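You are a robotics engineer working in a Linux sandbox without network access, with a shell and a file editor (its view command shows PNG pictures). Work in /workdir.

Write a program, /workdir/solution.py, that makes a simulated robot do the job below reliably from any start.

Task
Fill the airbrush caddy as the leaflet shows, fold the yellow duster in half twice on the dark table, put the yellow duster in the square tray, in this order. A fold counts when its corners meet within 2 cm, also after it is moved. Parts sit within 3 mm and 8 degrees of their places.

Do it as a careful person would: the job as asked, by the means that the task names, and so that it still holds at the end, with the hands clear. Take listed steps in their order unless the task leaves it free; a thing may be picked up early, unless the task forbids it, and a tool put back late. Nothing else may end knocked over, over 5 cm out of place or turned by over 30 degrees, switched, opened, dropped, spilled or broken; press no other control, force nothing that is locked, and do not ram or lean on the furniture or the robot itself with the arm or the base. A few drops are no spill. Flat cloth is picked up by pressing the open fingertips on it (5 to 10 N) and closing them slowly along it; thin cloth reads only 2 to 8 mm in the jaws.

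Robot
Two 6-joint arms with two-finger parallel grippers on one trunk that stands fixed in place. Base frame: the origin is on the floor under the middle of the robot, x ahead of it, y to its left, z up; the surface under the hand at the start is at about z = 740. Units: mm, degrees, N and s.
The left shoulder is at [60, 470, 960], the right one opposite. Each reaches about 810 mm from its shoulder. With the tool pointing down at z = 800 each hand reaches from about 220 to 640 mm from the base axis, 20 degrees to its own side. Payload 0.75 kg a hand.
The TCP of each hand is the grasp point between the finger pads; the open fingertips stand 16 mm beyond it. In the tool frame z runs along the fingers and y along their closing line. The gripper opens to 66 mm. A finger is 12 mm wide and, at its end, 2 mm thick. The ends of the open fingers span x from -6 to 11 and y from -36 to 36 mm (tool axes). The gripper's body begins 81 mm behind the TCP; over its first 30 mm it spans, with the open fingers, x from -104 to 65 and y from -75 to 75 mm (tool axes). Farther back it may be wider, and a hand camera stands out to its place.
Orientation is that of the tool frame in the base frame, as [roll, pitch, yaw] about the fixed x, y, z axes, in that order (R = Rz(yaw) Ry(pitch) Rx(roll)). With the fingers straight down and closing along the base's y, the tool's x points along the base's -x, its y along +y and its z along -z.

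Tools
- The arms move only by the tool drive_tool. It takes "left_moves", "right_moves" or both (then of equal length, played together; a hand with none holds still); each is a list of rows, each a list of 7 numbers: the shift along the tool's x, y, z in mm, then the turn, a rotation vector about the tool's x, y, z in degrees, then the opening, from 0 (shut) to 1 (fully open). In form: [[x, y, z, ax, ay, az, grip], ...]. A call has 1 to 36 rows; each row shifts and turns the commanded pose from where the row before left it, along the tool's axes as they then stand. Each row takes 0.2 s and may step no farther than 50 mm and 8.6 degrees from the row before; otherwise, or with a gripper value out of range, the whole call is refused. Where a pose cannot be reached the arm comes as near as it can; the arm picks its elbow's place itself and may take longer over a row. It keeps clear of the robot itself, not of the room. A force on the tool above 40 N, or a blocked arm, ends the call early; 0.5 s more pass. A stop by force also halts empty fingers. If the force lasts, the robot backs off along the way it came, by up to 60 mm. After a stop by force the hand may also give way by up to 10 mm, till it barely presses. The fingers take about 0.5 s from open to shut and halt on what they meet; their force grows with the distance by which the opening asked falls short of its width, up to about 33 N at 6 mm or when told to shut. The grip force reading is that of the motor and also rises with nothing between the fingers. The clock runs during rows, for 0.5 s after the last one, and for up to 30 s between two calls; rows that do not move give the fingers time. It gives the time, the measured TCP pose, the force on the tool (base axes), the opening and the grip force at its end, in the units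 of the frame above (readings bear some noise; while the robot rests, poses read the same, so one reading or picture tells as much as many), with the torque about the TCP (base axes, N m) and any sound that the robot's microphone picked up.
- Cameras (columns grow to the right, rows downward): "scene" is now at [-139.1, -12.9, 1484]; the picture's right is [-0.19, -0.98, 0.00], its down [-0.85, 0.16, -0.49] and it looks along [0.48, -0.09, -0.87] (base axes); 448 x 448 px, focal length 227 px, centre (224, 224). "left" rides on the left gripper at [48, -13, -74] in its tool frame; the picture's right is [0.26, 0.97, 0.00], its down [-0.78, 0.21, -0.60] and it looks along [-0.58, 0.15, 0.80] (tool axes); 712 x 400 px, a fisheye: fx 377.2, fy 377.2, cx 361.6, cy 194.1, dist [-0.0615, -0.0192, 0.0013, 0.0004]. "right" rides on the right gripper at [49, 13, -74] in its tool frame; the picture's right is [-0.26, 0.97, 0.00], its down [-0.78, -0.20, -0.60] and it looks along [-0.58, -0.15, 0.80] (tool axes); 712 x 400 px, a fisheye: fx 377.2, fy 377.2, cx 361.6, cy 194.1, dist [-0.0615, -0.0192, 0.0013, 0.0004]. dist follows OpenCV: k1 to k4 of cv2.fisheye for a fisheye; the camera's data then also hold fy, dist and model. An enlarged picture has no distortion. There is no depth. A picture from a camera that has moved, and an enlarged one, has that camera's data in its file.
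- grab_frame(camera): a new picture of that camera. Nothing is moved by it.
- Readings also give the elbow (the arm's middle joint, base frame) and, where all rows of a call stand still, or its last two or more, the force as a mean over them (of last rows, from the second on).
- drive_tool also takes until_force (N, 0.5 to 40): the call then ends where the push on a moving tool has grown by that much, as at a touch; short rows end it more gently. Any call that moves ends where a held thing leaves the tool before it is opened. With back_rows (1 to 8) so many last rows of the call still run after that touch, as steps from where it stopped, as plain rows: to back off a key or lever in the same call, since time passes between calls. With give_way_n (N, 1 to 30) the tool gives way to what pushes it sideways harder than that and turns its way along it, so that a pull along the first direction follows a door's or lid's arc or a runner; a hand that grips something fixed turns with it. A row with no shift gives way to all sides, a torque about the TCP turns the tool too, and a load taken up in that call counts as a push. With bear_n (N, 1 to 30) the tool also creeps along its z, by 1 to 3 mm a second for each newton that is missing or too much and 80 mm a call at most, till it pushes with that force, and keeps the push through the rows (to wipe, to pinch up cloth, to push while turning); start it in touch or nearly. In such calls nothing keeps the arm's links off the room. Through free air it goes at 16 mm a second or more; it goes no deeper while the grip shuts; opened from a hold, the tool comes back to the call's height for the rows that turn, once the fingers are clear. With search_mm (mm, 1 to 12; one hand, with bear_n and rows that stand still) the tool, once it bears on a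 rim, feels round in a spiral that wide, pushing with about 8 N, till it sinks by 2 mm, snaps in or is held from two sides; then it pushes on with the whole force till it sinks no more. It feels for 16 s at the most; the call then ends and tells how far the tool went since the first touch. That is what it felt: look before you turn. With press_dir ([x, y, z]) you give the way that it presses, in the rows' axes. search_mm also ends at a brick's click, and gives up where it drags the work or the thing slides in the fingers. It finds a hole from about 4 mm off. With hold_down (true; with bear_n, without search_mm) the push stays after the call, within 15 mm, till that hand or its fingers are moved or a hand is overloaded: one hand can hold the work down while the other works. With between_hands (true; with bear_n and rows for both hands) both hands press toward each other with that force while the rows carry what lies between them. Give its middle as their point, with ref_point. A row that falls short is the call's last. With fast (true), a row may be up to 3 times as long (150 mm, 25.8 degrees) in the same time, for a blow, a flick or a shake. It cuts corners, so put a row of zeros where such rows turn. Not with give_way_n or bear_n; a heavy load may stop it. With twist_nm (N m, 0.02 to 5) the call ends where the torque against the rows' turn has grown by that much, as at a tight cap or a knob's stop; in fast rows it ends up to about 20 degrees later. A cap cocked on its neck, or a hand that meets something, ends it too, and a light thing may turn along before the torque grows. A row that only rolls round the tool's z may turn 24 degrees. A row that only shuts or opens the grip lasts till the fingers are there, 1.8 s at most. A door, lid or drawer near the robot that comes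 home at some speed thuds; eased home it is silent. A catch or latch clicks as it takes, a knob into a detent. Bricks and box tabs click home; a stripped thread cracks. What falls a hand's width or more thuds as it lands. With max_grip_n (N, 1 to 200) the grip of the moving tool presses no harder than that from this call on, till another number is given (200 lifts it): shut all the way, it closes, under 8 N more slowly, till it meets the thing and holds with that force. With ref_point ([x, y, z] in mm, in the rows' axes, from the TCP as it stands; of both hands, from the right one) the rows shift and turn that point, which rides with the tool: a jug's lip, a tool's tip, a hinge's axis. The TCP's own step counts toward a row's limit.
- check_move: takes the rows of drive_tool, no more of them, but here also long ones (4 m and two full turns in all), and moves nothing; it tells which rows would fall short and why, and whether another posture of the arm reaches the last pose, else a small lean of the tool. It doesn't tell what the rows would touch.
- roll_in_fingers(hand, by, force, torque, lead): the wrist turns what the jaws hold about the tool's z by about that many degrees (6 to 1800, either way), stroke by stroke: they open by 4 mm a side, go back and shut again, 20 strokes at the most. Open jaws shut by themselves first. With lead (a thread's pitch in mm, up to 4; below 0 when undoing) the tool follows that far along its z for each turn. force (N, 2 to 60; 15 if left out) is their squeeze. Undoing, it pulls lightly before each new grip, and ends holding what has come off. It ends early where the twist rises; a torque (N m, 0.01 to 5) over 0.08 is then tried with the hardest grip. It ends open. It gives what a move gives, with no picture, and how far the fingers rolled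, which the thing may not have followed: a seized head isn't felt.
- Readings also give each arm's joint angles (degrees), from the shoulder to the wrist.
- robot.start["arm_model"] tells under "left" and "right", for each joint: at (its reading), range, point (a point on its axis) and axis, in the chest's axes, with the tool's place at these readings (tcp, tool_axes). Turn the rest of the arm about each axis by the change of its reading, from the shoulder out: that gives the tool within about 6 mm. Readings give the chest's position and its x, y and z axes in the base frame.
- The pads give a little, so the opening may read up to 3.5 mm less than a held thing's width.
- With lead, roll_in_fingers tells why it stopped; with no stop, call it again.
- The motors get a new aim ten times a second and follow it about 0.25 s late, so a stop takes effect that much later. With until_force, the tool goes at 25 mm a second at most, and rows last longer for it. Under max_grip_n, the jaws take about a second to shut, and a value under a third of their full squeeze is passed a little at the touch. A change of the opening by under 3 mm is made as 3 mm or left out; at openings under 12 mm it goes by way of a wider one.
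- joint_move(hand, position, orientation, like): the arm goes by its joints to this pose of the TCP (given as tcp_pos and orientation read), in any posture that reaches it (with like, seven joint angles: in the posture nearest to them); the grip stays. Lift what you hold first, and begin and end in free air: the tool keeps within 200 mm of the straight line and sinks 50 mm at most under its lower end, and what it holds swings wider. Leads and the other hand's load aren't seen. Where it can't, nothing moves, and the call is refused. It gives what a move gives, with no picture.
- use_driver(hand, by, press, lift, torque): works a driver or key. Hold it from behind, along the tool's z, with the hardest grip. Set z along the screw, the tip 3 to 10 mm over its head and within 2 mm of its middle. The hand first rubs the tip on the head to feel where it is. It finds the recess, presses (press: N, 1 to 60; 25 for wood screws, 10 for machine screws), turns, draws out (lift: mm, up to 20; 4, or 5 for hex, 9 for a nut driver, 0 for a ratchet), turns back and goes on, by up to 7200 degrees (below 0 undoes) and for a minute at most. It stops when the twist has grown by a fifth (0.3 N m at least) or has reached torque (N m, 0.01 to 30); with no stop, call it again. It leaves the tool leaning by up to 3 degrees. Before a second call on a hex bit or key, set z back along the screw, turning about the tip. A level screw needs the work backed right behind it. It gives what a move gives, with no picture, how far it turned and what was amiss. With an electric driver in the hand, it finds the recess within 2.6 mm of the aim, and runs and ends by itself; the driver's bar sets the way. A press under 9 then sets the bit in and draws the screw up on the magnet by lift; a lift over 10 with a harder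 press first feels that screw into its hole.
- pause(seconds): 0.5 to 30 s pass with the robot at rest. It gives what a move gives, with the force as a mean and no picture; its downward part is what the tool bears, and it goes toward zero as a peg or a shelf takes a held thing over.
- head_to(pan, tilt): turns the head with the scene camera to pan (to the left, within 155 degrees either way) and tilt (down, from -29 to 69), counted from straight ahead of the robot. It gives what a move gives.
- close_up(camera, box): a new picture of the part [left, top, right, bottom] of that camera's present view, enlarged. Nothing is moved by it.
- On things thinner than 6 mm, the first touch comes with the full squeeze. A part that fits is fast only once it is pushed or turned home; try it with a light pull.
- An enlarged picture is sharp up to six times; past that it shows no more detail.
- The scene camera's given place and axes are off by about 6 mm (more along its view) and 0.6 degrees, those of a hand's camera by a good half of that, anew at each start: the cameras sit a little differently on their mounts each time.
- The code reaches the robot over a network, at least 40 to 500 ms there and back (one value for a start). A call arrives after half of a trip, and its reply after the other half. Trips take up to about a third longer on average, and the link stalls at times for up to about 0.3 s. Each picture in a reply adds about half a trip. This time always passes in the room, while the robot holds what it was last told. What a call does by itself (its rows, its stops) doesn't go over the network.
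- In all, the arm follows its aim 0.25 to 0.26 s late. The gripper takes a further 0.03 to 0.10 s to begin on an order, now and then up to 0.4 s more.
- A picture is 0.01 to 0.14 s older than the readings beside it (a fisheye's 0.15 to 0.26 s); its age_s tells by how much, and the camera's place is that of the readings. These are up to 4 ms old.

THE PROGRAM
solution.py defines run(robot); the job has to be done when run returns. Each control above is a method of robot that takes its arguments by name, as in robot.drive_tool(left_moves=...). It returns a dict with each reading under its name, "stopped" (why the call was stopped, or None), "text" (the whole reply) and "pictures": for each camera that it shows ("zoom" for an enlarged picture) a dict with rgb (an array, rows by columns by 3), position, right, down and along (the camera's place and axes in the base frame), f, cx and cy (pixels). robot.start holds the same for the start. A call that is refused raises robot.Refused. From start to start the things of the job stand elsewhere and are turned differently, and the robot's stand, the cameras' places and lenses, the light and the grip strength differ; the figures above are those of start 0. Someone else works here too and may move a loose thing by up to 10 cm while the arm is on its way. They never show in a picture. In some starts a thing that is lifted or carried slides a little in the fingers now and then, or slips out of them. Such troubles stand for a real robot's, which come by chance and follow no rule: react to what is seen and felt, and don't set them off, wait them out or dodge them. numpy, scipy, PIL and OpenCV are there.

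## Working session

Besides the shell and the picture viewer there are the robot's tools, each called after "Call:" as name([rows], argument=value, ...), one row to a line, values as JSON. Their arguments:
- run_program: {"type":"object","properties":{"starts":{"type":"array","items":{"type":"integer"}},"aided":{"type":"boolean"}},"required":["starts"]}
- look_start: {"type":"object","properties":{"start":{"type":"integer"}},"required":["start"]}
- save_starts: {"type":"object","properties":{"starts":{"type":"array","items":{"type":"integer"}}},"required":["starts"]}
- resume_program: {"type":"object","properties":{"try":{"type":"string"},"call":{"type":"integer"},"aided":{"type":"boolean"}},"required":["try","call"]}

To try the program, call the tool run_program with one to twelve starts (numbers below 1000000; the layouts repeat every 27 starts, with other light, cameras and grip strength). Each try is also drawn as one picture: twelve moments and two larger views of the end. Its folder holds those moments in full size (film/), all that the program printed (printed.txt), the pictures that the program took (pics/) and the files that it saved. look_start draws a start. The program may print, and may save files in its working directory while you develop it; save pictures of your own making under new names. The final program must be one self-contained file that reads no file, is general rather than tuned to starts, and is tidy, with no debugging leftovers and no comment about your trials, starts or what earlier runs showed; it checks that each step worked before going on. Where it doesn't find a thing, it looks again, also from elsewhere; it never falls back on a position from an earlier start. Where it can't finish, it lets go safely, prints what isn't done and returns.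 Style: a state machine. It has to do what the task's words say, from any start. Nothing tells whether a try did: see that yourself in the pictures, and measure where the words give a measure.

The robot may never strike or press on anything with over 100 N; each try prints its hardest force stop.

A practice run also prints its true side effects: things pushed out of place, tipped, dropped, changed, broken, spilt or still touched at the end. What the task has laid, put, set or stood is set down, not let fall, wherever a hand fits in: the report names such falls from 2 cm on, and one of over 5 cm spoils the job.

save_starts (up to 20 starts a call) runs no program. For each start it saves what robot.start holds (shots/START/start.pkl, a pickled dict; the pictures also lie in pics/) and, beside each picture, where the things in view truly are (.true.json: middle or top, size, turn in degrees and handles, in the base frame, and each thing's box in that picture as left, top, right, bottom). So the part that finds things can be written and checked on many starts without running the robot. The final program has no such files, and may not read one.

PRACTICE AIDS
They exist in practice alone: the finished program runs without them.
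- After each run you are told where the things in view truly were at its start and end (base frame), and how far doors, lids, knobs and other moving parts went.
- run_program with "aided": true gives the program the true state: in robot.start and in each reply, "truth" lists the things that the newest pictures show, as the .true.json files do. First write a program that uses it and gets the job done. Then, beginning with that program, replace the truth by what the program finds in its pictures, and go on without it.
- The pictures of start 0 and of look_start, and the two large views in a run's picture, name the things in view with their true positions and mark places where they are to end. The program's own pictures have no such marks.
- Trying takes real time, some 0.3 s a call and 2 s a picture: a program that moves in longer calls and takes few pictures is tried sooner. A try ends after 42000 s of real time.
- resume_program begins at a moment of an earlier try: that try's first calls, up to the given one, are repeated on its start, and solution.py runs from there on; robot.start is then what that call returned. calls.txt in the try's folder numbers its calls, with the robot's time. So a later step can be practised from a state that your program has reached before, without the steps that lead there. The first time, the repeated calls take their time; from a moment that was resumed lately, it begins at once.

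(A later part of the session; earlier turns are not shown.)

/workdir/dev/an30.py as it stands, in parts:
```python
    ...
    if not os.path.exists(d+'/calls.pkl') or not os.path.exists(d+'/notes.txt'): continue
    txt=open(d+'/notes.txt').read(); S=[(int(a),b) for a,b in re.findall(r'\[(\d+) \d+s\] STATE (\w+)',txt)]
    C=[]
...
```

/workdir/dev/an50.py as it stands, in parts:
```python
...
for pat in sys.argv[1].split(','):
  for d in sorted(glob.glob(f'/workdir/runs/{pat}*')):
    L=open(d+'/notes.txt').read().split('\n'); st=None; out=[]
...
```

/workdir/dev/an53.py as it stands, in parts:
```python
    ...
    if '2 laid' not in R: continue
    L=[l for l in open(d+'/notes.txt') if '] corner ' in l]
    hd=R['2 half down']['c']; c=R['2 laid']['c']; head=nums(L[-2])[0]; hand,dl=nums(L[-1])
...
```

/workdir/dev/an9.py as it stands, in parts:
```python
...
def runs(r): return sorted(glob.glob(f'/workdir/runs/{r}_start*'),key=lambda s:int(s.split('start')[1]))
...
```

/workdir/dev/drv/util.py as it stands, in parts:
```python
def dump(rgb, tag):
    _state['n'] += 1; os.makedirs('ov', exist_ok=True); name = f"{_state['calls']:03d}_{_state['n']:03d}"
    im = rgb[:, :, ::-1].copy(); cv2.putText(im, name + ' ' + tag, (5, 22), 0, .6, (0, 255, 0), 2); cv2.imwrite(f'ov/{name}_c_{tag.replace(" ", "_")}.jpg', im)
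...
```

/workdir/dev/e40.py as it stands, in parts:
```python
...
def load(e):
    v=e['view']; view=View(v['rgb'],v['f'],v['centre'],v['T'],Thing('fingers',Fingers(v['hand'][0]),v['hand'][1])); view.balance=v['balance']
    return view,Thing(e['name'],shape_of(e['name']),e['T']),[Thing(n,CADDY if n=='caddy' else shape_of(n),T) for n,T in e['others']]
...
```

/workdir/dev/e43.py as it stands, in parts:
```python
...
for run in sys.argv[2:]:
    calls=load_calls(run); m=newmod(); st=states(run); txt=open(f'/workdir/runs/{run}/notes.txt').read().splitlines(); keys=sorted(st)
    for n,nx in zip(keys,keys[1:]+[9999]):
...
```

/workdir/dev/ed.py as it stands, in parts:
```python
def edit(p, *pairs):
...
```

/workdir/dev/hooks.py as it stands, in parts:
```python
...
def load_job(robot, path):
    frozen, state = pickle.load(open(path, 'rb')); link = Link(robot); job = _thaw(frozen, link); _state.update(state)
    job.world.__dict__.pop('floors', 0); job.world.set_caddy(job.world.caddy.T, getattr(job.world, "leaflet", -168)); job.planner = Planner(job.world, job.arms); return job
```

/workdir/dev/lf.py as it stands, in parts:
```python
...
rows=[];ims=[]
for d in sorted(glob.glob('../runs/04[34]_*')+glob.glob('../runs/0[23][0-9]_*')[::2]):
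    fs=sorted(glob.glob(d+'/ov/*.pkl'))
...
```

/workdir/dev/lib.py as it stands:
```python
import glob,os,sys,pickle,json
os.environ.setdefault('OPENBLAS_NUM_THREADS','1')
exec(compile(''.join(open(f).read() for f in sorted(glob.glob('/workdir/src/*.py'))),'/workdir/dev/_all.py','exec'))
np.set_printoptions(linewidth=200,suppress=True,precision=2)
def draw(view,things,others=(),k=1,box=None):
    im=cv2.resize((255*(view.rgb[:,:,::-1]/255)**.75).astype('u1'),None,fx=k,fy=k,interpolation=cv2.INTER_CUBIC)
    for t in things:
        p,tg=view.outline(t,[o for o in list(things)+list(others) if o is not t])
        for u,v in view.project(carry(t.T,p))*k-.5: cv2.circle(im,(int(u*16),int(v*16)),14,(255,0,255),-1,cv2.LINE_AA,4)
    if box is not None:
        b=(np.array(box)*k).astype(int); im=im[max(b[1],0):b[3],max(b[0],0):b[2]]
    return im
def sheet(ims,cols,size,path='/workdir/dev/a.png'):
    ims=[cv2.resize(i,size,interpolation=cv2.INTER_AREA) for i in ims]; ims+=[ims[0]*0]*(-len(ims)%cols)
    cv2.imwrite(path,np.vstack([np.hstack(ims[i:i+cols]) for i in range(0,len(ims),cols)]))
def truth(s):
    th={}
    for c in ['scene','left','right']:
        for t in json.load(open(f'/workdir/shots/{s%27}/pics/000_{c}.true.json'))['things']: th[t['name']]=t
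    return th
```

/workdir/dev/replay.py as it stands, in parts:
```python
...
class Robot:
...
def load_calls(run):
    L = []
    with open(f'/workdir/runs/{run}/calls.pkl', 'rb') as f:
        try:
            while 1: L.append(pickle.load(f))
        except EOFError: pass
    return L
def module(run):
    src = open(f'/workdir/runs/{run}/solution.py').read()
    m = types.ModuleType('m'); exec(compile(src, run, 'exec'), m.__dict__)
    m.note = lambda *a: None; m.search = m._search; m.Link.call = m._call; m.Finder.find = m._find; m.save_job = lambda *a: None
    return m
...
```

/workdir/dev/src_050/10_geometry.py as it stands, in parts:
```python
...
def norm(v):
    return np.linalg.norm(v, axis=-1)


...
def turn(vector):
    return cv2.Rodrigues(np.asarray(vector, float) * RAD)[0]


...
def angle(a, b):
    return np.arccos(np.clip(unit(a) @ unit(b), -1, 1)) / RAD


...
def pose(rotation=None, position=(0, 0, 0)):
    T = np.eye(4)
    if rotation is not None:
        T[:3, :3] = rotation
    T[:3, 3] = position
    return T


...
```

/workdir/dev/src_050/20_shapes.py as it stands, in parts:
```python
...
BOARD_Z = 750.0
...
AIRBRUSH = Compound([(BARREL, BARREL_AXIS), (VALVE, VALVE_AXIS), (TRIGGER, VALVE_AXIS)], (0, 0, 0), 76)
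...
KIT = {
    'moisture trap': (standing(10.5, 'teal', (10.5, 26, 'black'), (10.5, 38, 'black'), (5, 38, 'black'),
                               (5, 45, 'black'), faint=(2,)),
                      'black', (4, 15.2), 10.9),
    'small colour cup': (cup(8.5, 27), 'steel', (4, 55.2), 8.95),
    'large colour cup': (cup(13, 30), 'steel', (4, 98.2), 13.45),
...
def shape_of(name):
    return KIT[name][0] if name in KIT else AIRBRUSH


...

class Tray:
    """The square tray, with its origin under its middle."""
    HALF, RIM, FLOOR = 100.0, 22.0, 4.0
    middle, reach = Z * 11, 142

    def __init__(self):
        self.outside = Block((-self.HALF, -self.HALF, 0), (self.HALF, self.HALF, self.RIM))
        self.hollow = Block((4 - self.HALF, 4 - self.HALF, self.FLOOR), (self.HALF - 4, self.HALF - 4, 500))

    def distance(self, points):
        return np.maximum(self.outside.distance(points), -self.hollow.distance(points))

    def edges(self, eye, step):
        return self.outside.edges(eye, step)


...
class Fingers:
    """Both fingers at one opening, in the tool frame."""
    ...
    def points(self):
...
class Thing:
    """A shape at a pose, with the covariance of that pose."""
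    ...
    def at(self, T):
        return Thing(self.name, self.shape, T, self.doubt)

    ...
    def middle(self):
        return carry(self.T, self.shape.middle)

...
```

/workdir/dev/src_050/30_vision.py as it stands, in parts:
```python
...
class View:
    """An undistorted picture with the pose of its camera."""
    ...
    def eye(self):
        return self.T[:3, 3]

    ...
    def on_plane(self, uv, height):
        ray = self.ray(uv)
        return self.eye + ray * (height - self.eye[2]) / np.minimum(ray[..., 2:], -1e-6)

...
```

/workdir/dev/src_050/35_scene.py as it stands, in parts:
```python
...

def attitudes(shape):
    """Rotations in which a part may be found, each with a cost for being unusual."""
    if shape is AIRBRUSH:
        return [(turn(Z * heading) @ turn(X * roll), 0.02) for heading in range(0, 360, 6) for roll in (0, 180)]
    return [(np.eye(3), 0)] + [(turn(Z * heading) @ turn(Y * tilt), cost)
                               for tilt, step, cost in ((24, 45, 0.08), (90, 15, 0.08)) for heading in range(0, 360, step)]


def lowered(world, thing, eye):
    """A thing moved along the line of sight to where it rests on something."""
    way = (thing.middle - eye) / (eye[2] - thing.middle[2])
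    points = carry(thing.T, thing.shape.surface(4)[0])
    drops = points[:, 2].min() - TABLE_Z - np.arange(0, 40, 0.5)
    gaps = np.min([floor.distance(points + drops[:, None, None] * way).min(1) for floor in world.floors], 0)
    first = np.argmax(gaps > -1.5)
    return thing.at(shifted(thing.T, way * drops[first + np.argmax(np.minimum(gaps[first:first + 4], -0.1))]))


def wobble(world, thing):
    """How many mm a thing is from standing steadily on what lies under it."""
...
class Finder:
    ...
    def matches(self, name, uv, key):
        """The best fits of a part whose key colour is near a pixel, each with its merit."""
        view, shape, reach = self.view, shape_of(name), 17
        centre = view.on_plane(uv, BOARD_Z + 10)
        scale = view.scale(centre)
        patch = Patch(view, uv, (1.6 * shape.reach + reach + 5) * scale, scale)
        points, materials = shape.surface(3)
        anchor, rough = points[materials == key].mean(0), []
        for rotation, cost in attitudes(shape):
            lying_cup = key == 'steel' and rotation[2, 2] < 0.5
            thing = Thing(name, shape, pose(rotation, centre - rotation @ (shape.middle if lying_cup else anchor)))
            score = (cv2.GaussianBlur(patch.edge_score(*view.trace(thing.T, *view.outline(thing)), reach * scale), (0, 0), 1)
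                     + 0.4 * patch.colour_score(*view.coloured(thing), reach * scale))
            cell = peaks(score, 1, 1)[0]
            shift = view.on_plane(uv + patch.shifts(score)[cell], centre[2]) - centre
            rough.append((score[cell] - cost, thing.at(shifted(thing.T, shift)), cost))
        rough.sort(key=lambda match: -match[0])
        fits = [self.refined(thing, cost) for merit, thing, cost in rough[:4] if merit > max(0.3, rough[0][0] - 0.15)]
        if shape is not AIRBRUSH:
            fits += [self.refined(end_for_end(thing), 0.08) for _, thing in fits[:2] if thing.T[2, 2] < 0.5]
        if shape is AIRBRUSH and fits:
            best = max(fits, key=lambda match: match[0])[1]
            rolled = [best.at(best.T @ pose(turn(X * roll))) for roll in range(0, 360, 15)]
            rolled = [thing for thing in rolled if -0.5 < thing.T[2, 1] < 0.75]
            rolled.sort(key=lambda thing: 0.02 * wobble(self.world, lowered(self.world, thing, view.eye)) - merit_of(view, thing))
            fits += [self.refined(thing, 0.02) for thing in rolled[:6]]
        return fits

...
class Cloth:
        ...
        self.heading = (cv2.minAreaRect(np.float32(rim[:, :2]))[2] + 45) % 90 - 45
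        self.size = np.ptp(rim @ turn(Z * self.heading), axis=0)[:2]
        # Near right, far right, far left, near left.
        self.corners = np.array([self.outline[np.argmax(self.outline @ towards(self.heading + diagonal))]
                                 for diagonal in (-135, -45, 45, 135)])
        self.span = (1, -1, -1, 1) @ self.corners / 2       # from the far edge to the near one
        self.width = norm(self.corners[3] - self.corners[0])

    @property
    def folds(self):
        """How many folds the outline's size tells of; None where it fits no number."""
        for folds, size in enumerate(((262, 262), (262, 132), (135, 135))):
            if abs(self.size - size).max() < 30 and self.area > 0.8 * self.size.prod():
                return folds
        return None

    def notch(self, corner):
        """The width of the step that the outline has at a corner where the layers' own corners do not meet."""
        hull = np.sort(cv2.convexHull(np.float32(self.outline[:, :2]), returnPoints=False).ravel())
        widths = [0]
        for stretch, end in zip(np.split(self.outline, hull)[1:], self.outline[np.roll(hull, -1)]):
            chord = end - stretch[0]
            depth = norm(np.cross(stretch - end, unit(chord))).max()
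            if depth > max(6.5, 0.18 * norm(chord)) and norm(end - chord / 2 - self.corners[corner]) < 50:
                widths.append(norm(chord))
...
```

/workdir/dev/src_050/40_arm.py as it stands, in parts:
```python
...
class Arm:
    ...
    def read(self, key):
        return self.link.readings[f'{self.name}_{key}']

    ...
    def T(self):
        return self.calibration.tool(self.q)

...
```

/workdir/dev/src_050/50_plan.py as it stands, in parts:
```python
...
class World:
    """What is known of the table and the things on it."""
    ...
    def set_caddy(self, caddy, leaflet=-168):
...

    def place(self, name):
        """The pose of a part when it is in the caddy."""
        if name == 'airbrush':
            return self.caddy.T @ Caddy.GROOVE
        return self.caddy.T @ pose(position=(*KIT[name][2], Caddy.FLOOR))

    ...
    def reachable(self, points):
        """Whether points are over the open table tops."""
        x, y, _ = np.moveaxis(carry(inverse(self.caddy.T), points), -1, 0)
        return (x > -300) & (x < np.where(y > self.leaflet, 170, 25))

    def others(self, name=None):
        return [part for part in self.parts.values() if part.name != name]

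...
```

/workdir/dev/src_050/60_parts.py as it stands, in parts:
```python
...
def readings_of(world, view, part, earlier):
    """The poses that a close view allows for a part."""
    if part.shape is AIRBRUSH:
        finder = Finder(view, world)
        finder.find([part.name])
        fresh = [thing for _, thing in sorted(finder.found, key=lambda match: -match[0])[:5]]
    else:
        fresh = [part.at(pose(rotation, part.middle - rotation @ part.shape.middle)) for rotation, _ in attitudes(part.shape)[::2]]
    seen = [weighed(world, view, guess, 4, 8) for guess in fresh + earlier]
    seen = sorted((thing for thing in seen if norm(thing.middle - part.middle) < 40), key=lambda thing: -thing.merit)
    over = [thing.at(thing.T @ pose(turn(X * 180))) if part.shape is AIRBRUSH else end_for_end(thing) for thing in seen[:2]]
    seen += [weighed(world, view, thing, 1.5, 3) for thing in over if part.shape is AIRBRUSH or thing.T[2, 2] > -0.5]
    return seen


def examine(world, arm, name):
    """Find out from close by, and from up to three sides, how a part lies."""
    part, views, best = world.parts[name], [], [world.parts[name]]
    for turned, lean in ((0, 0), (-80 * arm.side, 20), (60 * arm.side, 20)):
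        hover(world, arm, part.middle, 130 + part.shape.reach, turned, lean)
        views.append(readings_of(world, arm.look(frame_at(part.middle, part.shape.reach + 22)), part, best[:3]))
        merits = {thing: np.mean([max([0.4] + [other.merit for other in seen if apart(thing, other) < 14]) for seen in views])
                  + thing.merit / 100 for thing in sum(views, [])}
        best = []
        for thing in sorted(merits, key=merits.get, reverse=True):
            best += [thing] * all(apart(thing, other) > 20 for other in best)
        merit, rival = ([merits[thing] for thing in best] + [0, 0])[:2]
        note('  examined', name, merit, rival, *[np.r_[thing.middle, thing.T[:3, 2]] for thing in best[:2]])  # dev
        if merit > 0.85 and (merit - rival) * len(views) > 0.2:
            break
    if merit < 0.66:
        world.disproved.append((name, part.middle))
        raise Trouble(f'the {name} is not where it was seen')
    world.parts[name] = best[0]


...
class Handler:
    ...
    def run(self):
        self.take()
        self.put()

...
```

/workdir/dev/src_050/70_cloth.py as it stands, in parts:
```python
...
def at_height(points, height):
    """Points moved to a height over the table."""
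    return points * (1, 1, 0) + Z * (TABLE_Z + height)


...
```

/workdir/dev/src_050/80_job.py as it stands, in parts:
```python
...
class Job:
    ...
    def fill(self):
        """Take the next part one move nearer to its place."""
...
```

```bash
cd /workdir/dev; sed -n 1,62p hooks.py | cut -c1-220; cat > rp3.py <<'EOF'
"""Collect the views of examine() from a recorded run."""
import sys, pickle, replay, numpy as np
def collect(run, call):
    m = replay.module(run); calls = replay.load_calls(run)
    robot = replay.Robot(calls, call); robot.start = calls[0][2] if 'arm_model' in calls[0][2] else robot.start
    return m, calls, robot
if __name__ == '__main__':
    m, calls, robot = collect(sys.argv[1], int(sys.argv[2]))
    print([(i, c[0]) for i, c in enumerate(calls)][int(sys.argv[2]) - 2:int(sys.argv[2]) + 10])
EOF
python rp3.py 050_start20512 267; sed -n 1,25p rp2.py | cut -c1-200
```

```text
# ======================================================== dev hooks
import pickle, time, os
np.set_printoptions(linewidth=200, suppress=True, precision=2)
_LOG = []
_state = {'n': 0, 'calls': 0, 'pics': 0, 't': 0}
def note(*a):
    with open('notes.txt', 'a') as f:
        print(f"[{_state['calls']} {_state['t']:.0f}s]", *[np.round(x, 2) if isinstance(x, (np.ndarray, float, list)) else x for x in a], file=f)
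def _overlay(view, thing, T, others, tag):
    im = (255 * (view.rgb[:, :, ::-1] / 255) ** .75).astype('u1').copy()
    for TT, col in ((thing.T, (255, 255, 0)), (T, (255, 0, 255))):
        p, _ = view.outline(thing.at(TT), others)
        for u, v in view.project(carry(TT, p))[::1 if TT is T else 3] - .5: cv2.circle(im, (int(u * 16), int(v * 16)), 18, col, -1, cv2.LINE_AA, 4)
    _state['n'] += 1; os.makedirs('ov', exist_ok=True); name = f"{_state['calls']:03d}_{_state['n']:03d}"
    cv2.putText(im, name + ' ' + tag, (5, 22), 0, .7, (0, 255, 0), 2); cv2.imwrite(f'ov/{name}.jpg', im)
_search = search
def search(thing, view, doubt, others=(), enough=0):
    f = _search(thing, view, doubt, others, enough)
    note('  search', thing.name, twist_between(thing.T, f.T), round(f.found, 2), f.count)
    _overlay(view, thing, f.T, others, f'{thing.name} {f.found:.2f}')
    return f
_call = Link.call
def _logged(self, control, **k):
    r = _call(self, control, **k); _state['calls'] += 1; _state['t'] = r.get('time_s', _state['t'])
    if r.get('stopped'): note('STOPPED', r['stopped'])
    if control == 'drive_tool': [note('TEXT', l[:200]) for l in r['text'].split('\n') if any(w in l for w in ('reach', 'heard', 'sound'))]
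    with open('calls.pkl', 'ab') as f: pickle.dump((control, k, dict(r)), f)
    return r
Link.call = _logged
def truth_things(reply):
    t = reply.get('truth') or []
    return {x['name']: x for x in (t['things'] if isinstance(t, dict) else t)}

_find = Finder.find
def _find_logged(self, names):
    t0 = time.process_time(); found = _find(self, names); v = self.view
    _state['n'] += 1; name = f"{_state['calls']:03d}_{_state['n']:03d}"; os.makedirs('ov', exist_ok=True)
    pickle.dump(dict(rgb=v.rgb, f=v.f, centre=v.centre, T=v.T, balance=v.balance, hand=v.hand and (v.hand.shape.half * 2 - 1, v.hand.T), caddy=self.world.caddy.T,
                     parts={n: p.T for n, p in self.world.parts.items()}, names=names), open(f'ov/{name}.pkl', 'wb'))
    im = (255 * (v.rgb[:, :, ::-1] / 255) ** .75).astype('u1').copy()
    for t in found.values():
        for u, w in v.project(carry(t.T, v.outline(t)[0])) - .5: cv2.circle(im, (int(u * 16), int(w * 16)), 14, (255, 0, 255), -1, cv2.LINE_AA, 4)
        rival = max([m for m, o in self.all if o.name == t.name and (norm(o.middle - t.middle) > 8 or angle(o.T[:3, 2], t.T[:3, 2]) > 30)] + [0])
        if len(names) < 3 or not t.plain or t.merit < .9 or rival > t.merit - .1:
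            note('  found', t.name, t.middle, t.T[:3, 2], round(t.merit, 2), np.array(t.why), 'rival', round(rival, 2))
    cv2.putText(im, name + ' find', (5, 22), 0, .7, (0, 255, 0), 2); cv2.imwrite(f'ov/{name}.jpg', im)
    note('FIND', len(found), 'of', len(names), str([n for n in names if n not in found]), round(time.process_time() - t0), 's')
    return found
Finder.find = _find_logged
def _freeze(o):
    for k in ('AIRBRUSH', 'CADDY', 'BOARD', 'TRAY'):
        if o is globals()[k]: return ('@', k)
    for k in KIT:
        if o is KIT[k][0]: return ('@kit', k)
    if isinstance(o, (Link, Planner)): return ('@' + type(o).__name__,)
    if globals().get(type(o).__name__) is type(o) and hasattr(o, '__dict__') and not isinstance(o, dict): return ('@obj', type(o).__name__, _freeze(o.__dict__))
    if type(o) is dict: return {k: _freeze(v) for k, v in o.items()}
    if type(o) is list: return [_freeze(v) for v in o]
    return o
def _thaw(o, link):
[(265, 'close_up'), (266, 'close_up'), (267, 'drive_tool'), (268, 'close_up'), (269, 'drive_tool'), (270, 'close_up'), (271, 'drive_tool'), (272, 'close_up'), (273, 'drive_tool'), (274, 'close_up'), (275, 'drive_tool'), (276, 'drive_tool')]
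import pickle, glob, sys, numpy as np
from lib import *
np.set_printoptions(linewidth=220, suppress=True, precision=1)
rows=[]
for f in sorted(glob.glob(f'cache/rp_{sys.argv[1]}*.pkl')):
    L=pickle.load(open(f,'rb')); cur=None
    for e in L:
        if e['kind']=='note':
            a=e['a']
            if a[0]=='PLAN': cur=dict(run=e['run'],name=a[1],final=a[3],ev=[],errs=[],ent=[],miss=[]); rows.append(cur)
            elif cur is not None:
                if a[0]=='entered': cur['ent'].append(round(float(a[1]),1))
                if a[0]=='over hole': cur['miss'].append(a[1])
        elif e['truth'] and e['tcaddy']:
            sh=shape_of(e['name']); mid=carry(e['T'],sh.middle)
            off=e['caddy'][:3,3]-np.array([*e['tcaddy']['centre'][:2],750])
            err=mid-off-np.array(e['truth']['centre'])
            loc=(e['cam'][:3,3]-mid); va=angle(loc,e['T'][:3,2]); ax=e['tool'][:3,:3].T@e['T'][:3,2]
            lean=np.degrees(np.arctan2(ax[0],-ax[2]))
            cur['errs'].append((e['kind'],err,va,lean,e['truth']['tilt'],angle(e['T'][:3,2],Z),e['n']))
sel=[r for r in rows if r['final'] and r['name']!='airbrush' and r['ent']]
for r in sel:
    ins=[x for x in r['errs'] if x[0]=='inspect']
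    if len(ins)<2: continue
    r['i']=ins[1]
```

```bash
cd /workdir/dev; cat > rp3.py <<'EOF'
"""Collect the views of examine() from recorded runs."""
import sys, pickle, replay, re, glob, os, numpy as np
def grab(run):
    notes = open(f'/workdir/runs/{run}/notes.txt').read().split('\n'); want = []; cur = None
    for l in notes:
        g = re.match(r'\[(\d+) \d+s\] STATE (\w+)', l)
        if g: cur = (int(g[1]), g[2])
        if ' examined ' in l and 'airbrush' not in l and cur not in want: want.append(cur)
    if not want or os.path.exists(f'cache/ex_{run}.pkl'): return
    m = replay.module(run); calls = replay.load_calls(run); out = []
    for call, st in want[:6]:
        robot = replay.Robot(calls, call)
        try:
            job = m.load_job(robot, f'/workdir/runs/{run}/jobs/{call}.pkl')
        except Exception as e: print(run, call, 'load', repr(e)); continue
        got = []; ro = m.readings_of; ex = m.examine
        def hook(world, view, part, earlier):
            got.append(dict(rgb=view.rgb, f=view.f, centre=view.centre, T=view.T.copy(), balance=view.balance, hand=(view.hand.shape.half * 2 - 1, view.hand.T), truth=replay.truth(robot.last), n=robot.n))
            hook.w = dict(caddy=world.caddy.T, leaflet=world.leaflet, parts={n: p.T for n, p in world.parts.items()}, name=part.name)
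            return ro(world, view, part, earlier)
        def stop(world, arm, name):
            try: ex(world, arm, name)
            except m.Trouble: pass
            raise replay.End('done')
        m.readings_of, m.examine = hook, stop
        try: job.fill()
        except replay.End as e: pass
        except Exception as e: print(run, call, repr(e))
        m.readings_of, m.examine = ro, ex
        if got: out.append(dict(run=run, call=call, views=got, result=job.world.parts[hook.w['name']].T, **hook.w))
    pickle.dump(out, open(f'cache/ex_{run}.pkl', 'wb')); print(run, [(o['call'], o['name'], len(o['views'])) for o in out], flush=True)
if __name__ == '__main__':
    for pat in sys.argv[1:]:
        for d in sorted(glob.glob(f'/workdir/runs/{pat}')): grab(os.path.basename(d))
EOF
grep -c " examined " ../runs/0[345]*/notes.txt | grep -v ":0" | sed 's#../runs/##;s#/notes.txt##' | tr '\n' ' '; time python rp3.py 050_start20512
```

```text
030_start2630:2 030_start2707:2 030_start2818:2 031_start4165:3 031_start4331:2 031_start4357:5 036_start4616:3 036_start4651:2 039_start5596:2 040_start5917:2 040_start5949:1 040_start5978:2 040_start6010:2 040_start6068:2 040_start6099:2 040_start6105:1 041_start6220:3 041_start6268:2 041_start6300:2 041_start6392:2 041_start6423:2 042_start6481:1 042_start6509:1 042_start6537:1 042_start6595:3 042_start6656:3 042_start6713:1 042_start6745:1 042_start6773:12 043_start1705:5 043_start1710:33 043_start1739:4 043_start1744:1 043_start1773:4 043_start1774:3 043_start1802:3 043_start1806:5 043_start1810:23 043_start1835:5 043_start1843:4 043_start1858:7 044_start20010:3 044_start20042:1 044_start20070:7 044_start20111:6 044_start20115:3 044_start20144:5 044_start20174:5 044_start20202:5 044_start20233:22 044_start20262:2 044_start20290:44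 044_start20318:5 045_start6808:2 045_start6859:1 045_start6914:1 045_start7002:3 045_start7096:1 045_start7111:1 046_start7361:2 046_start7373:1 047_start7481:1 047_start7571:2 048_start7805:1 048_start7957:2 049_start8156:1 049_start8246:2 049_start8399:1 050_start20346:3 050_start20375:9 050_start20406:6 050_start20437:6 050_start20452:2 050_start20476:3 050_start20512:43 050_start20520:9 050_start20554:6 050_start20596:45 050_start20613:5 050_start20633:5 050_start20512 [(219, 'green paint bottle', 1), (267, 'blue paint bottle', 3), (284, 'blue paint bottle', 2), (299, 'blue paint bottle', 3), (316, 'blue paint bottle', 2), (331, 'blue paint bottle', 3)]
real	1m19.595s
user	1m19.024s
sys	0m0.495s
```

```bash
cd /workdir/dev; (python rp3.py '043_*' > cache/ex043.log 2>&1 &) ; (python rp3.py '044_*' '050_*' > cache/ex044.log 2>&1 &); cat > ex1.py <<'EOF'
from lib import *
def situations(pat='*'):
    for f in sorted(glob.glob(f'cache/ex_{pat}.pkl')):
        for s in pickle.load(open(f,'rb')):
            w=World(s['caddy']); w.set_caddy(s['caddy'], s['leaflet'])
            w.parts={n:Thing(n,shape_of(n),T) for n,T in s['parts'].items()}
            vs=[]
            for v in s['views']:
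                x=View(v['rgb'],v['f'],v['centre'],v['T'],Thing('fingers',Fingers(v['hand'][0]),v['hand'][1])); x.balance=v['balance']; vs.append(x)
            s['truth']=next((v['truth'] for v in s['views'] if s['name'] in v['truth']),{})
            yield s,w,vs
if __name__=='__main__':
    ims=[]
    for s,w,vs in situations('050_start20512'):
        print(s['call'],s['name'],s['truth'].get(s['name']), s['truth'].get('airbrush caddy',{}).get('centre'), s['caddy'][:3,3])
        if s['call'] in (267,299): ims+=[draw(v,[]) for v in vs]
    sheet(ims,3,(448,448))
EOF
python ex1.py | cut -c1-400
```

```text
219 green paint bottle {'name': 'green paint bottle', 'centre': [413.0, 371.0, 752.0], 'size': [24.0, 24.0, 62.0], 'yaw': -1.0, 'tilt': 90, 'foot_top_z': [738.0, 766.0]} None [641.08 193.12 750.  ]
267 blue paint bottle {'name': 'blue paint bottle', 'centre': [685.0, 149.0, 785.0], 'size': [24.0, 24.0, 62.0], 'yaw': 21.0, 'tilt': 70, 'foot_top_z': [760.0, 810.0]} [653.0, 190.0, 760.0] [641.08 193.12 750.  ]
284 blue paint bottle {'name': 'blue paint bottle', 'centre': [685.0, 149.0, 785.0], 'size': [24.0, 24.0, 62.0], 'yaw': 21.0, 'tilt': 70, 'foot_top_z': [760.0, 810.0]} [653.0, 190.0, 760.0] [641.08 193.12 750.  ]
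299 blue paint bottle {'name': 'blue paint bottle', 'centre': [685.0, 149.0, 785.0], 'size': [24.0, 24.0, 62.0], 'yaw': 21.0, 'tilt': 70, 'foot_top_z': [760.0, 810.0]} [653.0, 190.0, 760.0] [641.08 193.12 750.  ]
316 blue paint bottle {'name': 'blue paint bottle', 'centre': [685.0, 149.0, 785.0], 'size': [24.0, 24.0, 62.0], 'yaw': 21.0, 'tilt': 70, 'foot_top_z': [760.0, 810.0]} [653.0, 190.0, 760.0] [641.08 193.12 750.  ]
331 blue paint bottle {'name': 'blue paint bottle', 'centre': [685.0, 149.0, 785.0], 'size': [24.0, 24.0, 62.0], 'yaw': 21.0, 'tilt': 70, 'foot_top_z': [760.0, 810.0]} [653.0, 190.0, 760.0] [641.08 193.12 750.  ]
```

View /workdir/dev/a.png

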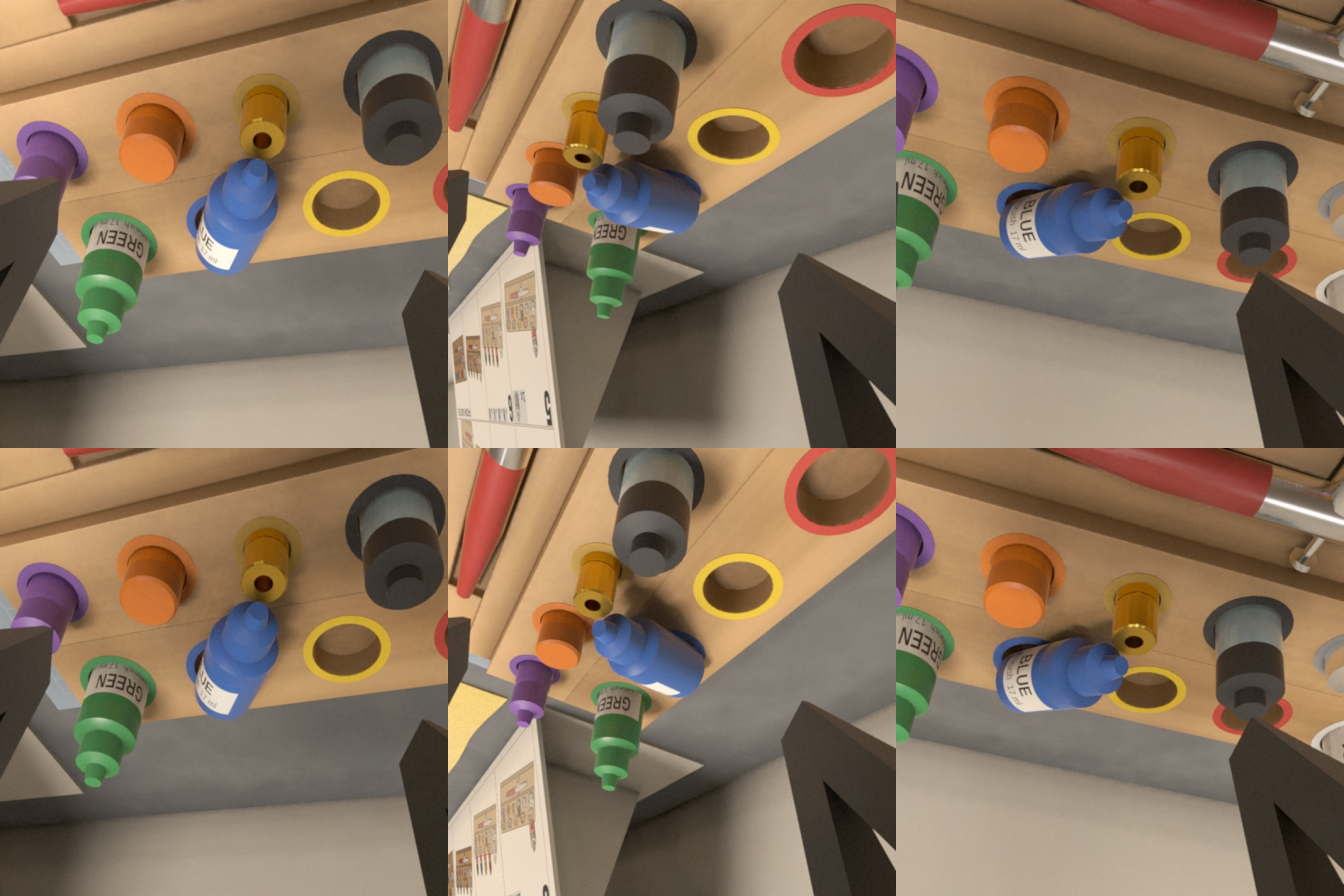

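```bash
cd /workdir/dev; python - <<'EOF'
from ed import edit
edit('20_shapes.py',
('''class Tray:''','''class DrilledCaddy(Caddy):
    """The caddy as what a loose part may rest on: with its holes."""
    HOLES = np.array([(*place, radius) for _, _, place, radius in KIT.values()])

    def distance(self, points):
        gap = super().distance(points)
        near = gap < 3
        inside = (self.HOLES[:, 2] - norm(points[near][:, None, :2] - self.HOLES[:, :2])).max(1)
        gap[near] = np.maximum(gap[near], np.minimum(inside, points[near][:, 2] - self.FLOOR))
        return gap


class Tray:'''))
edit('50_plan.py',
('''    def place(self, name):''','''    def supports(self, thing):
        """What a loose thing may rest on."""
        near = [part for part in self.others(thing.name) if norm(part.middle - thing.middle) < part.shape.reach + thing.shape.reach]
        return [self.table, self.board, Thing('caddy', DrilledCaddy(), self.caddy.T)] + near

    def on_caddy(self, point):
        return self.caddy.distance(at_height(point, 8)) < 0

    def place(self, name):'''))
EOF
grep -n "def at_height" -A4 ../src/*.py; grep -n "floors\|25 \* Z" ../src/*.py; cat cache/ex04*.log | cut -c1-250
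```

```text
../src/70_cloth.py:26:def at_height(points, height):
../src/70_cloth.py-27-    """Points moved to a height over the table."""
../src/70_cloth.py-28-    return points * (1, 1, 0) + Z * (TABLE_Z + height)
../src/70_cloth.py-29-
../src/70_cloth.py-30-
../src/35_scene.py:141:    gaps = np.min([floor.distance(points + drops[:, None, None] * way).min(1) for floor in world.floors], 0)
../src/35_scene.py:149:    gaps = np.min([floor.distance(points) for floor in world.floors], 0)
../src/35_scene.py:167:    return (0.025 * max(wobble(world, thing) - 2, 0) + 0.15 * (world.caddy.distance(thing.middle - 25 * Z) < 0)
../src/35_scene.py:173:    if thing.shape is AIRBRUSH or not 0.3 < abs(thing.T[2, 2]) < 0.975 or world.caddy.distance(thing.middle - 25 * Z) < 0:
../src/35_scene.py:176:    return np.ptp(points[:, 2] - np.min([floor.distance(points) for floor in world.floors], 0)) < 1
../src/50_plan.py:24:    def floors(self):
../src/50_plan.py:65:        for thing in self.floors:
043_start1705 144 AttributeError("'World' object has no attribute 'leaflet'")
Traceback (most recent call last):
  File "/workdir/dev/rp3.py", line 34, in <module>
    for d in sorted(glob.glob(f'/workdir/runs/{pat}')): grab(os.path.basename(d))
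                                                        ~~~~^^^^^^^^^^^^^^^^^^^^^
  File "/workdir/dev/rp3.py", line 30, in grab
    if got: out.append(dict(run=run, call=call, views=got, result=job.world.parts[hook.w['name']].T, **hook.w))
                                                                                  ^^^^^^
AttributeError: 'function' object has no attribute 'w'
044_start20010 101 AttributeError("'World' object has no attribute 'leaflet'")
Traceback (most recent call last):
  File "/workdir/dev/rp3.py", line 34, in <module>
    for d in sorted(glob.glob(f'/workdir/runs/{pat}')): grab(os.path.basename(d))
                                                        ~~~~^^^^^^^^^^^^^^^^^^^^^
  File "/workdir/dev/rp3.py", line 30, in grab
    if got: out.append(dict(run=run, call=call, views=got, result=job.world.parts[hook.w['name']].T, **hook.w))
                                                                                  ^^^^^^
AttributeError: 'function' object has no attribute 'w'
```

```bash
cd /workdir/dev; sed -i 's/leaflet=world.leaflet/leaflet=getattr(world, "leaflet", -168)/' rp3.py; (python rp3.py '043_*' '050_start20[34]*' > cache/ex043.log 2>&1 &) ; (python rp3.py '050_start20[56]*' '044_*' > cache/ex044.log 2>&1 &)
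python - <<'EOF'
from ed import edit
edit('50_plan.py',
(('    def supports(self, thing):','    def place(self, name):'),'''    @property
    def rests(self):
        """What a loose part may rest on."""
        return [self.table, self.board, Thing('caddy', DrilledCaddy(), self.caddy.T)]

    def on_caddy(self, point):
        return self.caddy.distance(at_height(point, 15)) < 0

'''))
edit('35_scene.py',
(('def attitudes(shape):','def lowered('),'''def attitudes(shape, on_caddy):
    """Rotations in which a part may be found, each with a cost for being unusual.
    On the caddy it may lean at any angle, with its foot in a hole."""
    if shape is AIRBRUSH:
        return [(turn(Z * heading) @ turn(X * roll), 0.02) for heading in range(0, 360, 6) for roll in (0, 180)]
    tilts = [(24, 45), (90, 15)] + [(46, 22.5), (68, 18)] * bool(on_caddy)
    return [(np.eye(3), 0)] + [(turn(Z * heading) @ turn(Y * tilt), 0.08) for tilt, step in tilts for heading in np.arange(0, 360, step)]


'''),
('for floor in world.floors], 0)\n    first','for floor in world.rests], 0)\n    first'),
('''    gaps = np.min([floor.distance(points) for floor in world.floors], 0)
    weight''','''    near = [part for part in world.others(thing.name) if norm(part.middle - thing.middle) < part.shape.reach + thing.shape.reach]
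    gaps = np.min([support.distance(points) for support in world.rests + near], 0)
    weight'''),
('''    return (0.025 * max(wobble(world, thing) - 2, 0) + 0.15 * (world.caddy.distance(thing.middle - 25 * Z) < 0)
            + (not world.reachable(thing.middle)))''','''    return 0.025 * max(wobble(world, thing) - 2, 0) + 0.15 * world.on_caddy(thing.middle) + (not world.reachable(thing.middle))'''),
('or world.caddy.distance(thing.middle - 25 * Z) < 0:','or world.on_caddy(thing.middle):'),
('for floor in world.floors], 0)) < 1','for floor in world.rests], 0)) < 1'),
('in attitudes(shape):','in attitudes(shape, self.world.on_caddy(view.on_plane(uv, BOARD_Z + 30))):'),
)
edit('60_parts.py',
('''        fresh = [part.at(pose(rotation, part.middle - rotation @ part.shape.middle)) for rotation, _ in attitudes(part.shape)[::2]]''',
'''        fresh = [part.at(pose(rotation, part.middle - rotation @ part.shape.middle))
                 for rotation, _ in attitudes(part.shape, world.on_caddy(part.middle))[::2]]'''))
EOF
cat > ex2.py <<'EOF'
from ex1 import *
import lib, time
note=lib.note=lambda *a:None
class FakeArm:
    side=1
    def __init__(s,vs): s.vs=list(vs)
    def look(s,p):
        if not s.vs: raise StopIteration
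        return s.vs.pop(0)
lib.hover=lambda *a:None
ims=[]
for s,w,vs in situations(sys.argv[1]):
    if len(sys.argv)>2 and str(s['call']) not in sys.argv[2].split(','): continue
    log=[]; lib.note=lambda *a: log.append(a) if 'examined' in a[0] else None
    t0=time.process_time()
    try: examine(w,FakeArm(vs),s['name']); end='ok'
    except StopIteration: end='more'
    except Trouble: end='TROUBLE'
    t=s['truth'].get(s['name'],{}); old=w.parts[s['name']].at(s['result'])
    print(s['run'],s['call'],s['name'][:9],'truth',t.get('centre'),t.get('tilt'),'old',old.middle.round(0),round(angle(old.T[:3,2],Z)),len(vs),'|',end,round(time.process_time()-t0),'s',
      *[f"[{a[2]:.2f} {a[3]:.2f} {a[4][:3].round(0)} {angle(a[4][3:],Z):.0f} d{angle(a[4][3:],old.T[:3,2]):.0f}]" for a in log if len(a)>4],flush=True)
    if end=='ok': ims+=[draw(v,[w.parts[s['name']]]) for v in vs[:2]]
if ims: sheet(ims[:12],4,(340,340))
EOF
python ex2.py 050_start20512
```

```text
050_start20512 219 green pai truth [413.0, 371.0, 752.0] 90 old [403. 375. 752.] 92 1 | ok 5 s [1.70 0.90 [403. 375. 752.] 92 d0]
050_start20512 267 blue pain truth [685.0, 149.0, 785.0] 70 old [666. 159. 783.] 90 3 | ok 11 s [1.06 0.85 [670. 155. 788.] 68 d22]
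050_start20512 284 blue pain truth [685.0, 149.0, 785.0] 70 old [667. 167. 783.] 92 2 | ok 10 s [1.20 0.95 [672. 154. 786.] 67 d25]
050_start20512 299 blue pain truth [685.0, 149.0, 785.0] 70 old [666. 157. 784.] 95 3 | ok 11 s [1.19 0.86 [671. 155. 787.] 67 d34]
050_start20512 316 blue pain truth [685.0, 149.0, 785.0] 70 old [669. 157. 784.] 94 2 | ok 11 s [1.14 0.92 [671. 155. 787.] 66 d29]
050_start20512 331 blue pain truth [685.0, 149.0, 785.0] 70 old [665. 157. 784.] 87 3 | ok 11 s [1.18 0.89 [671. 155. 787.] 66 d23]
```

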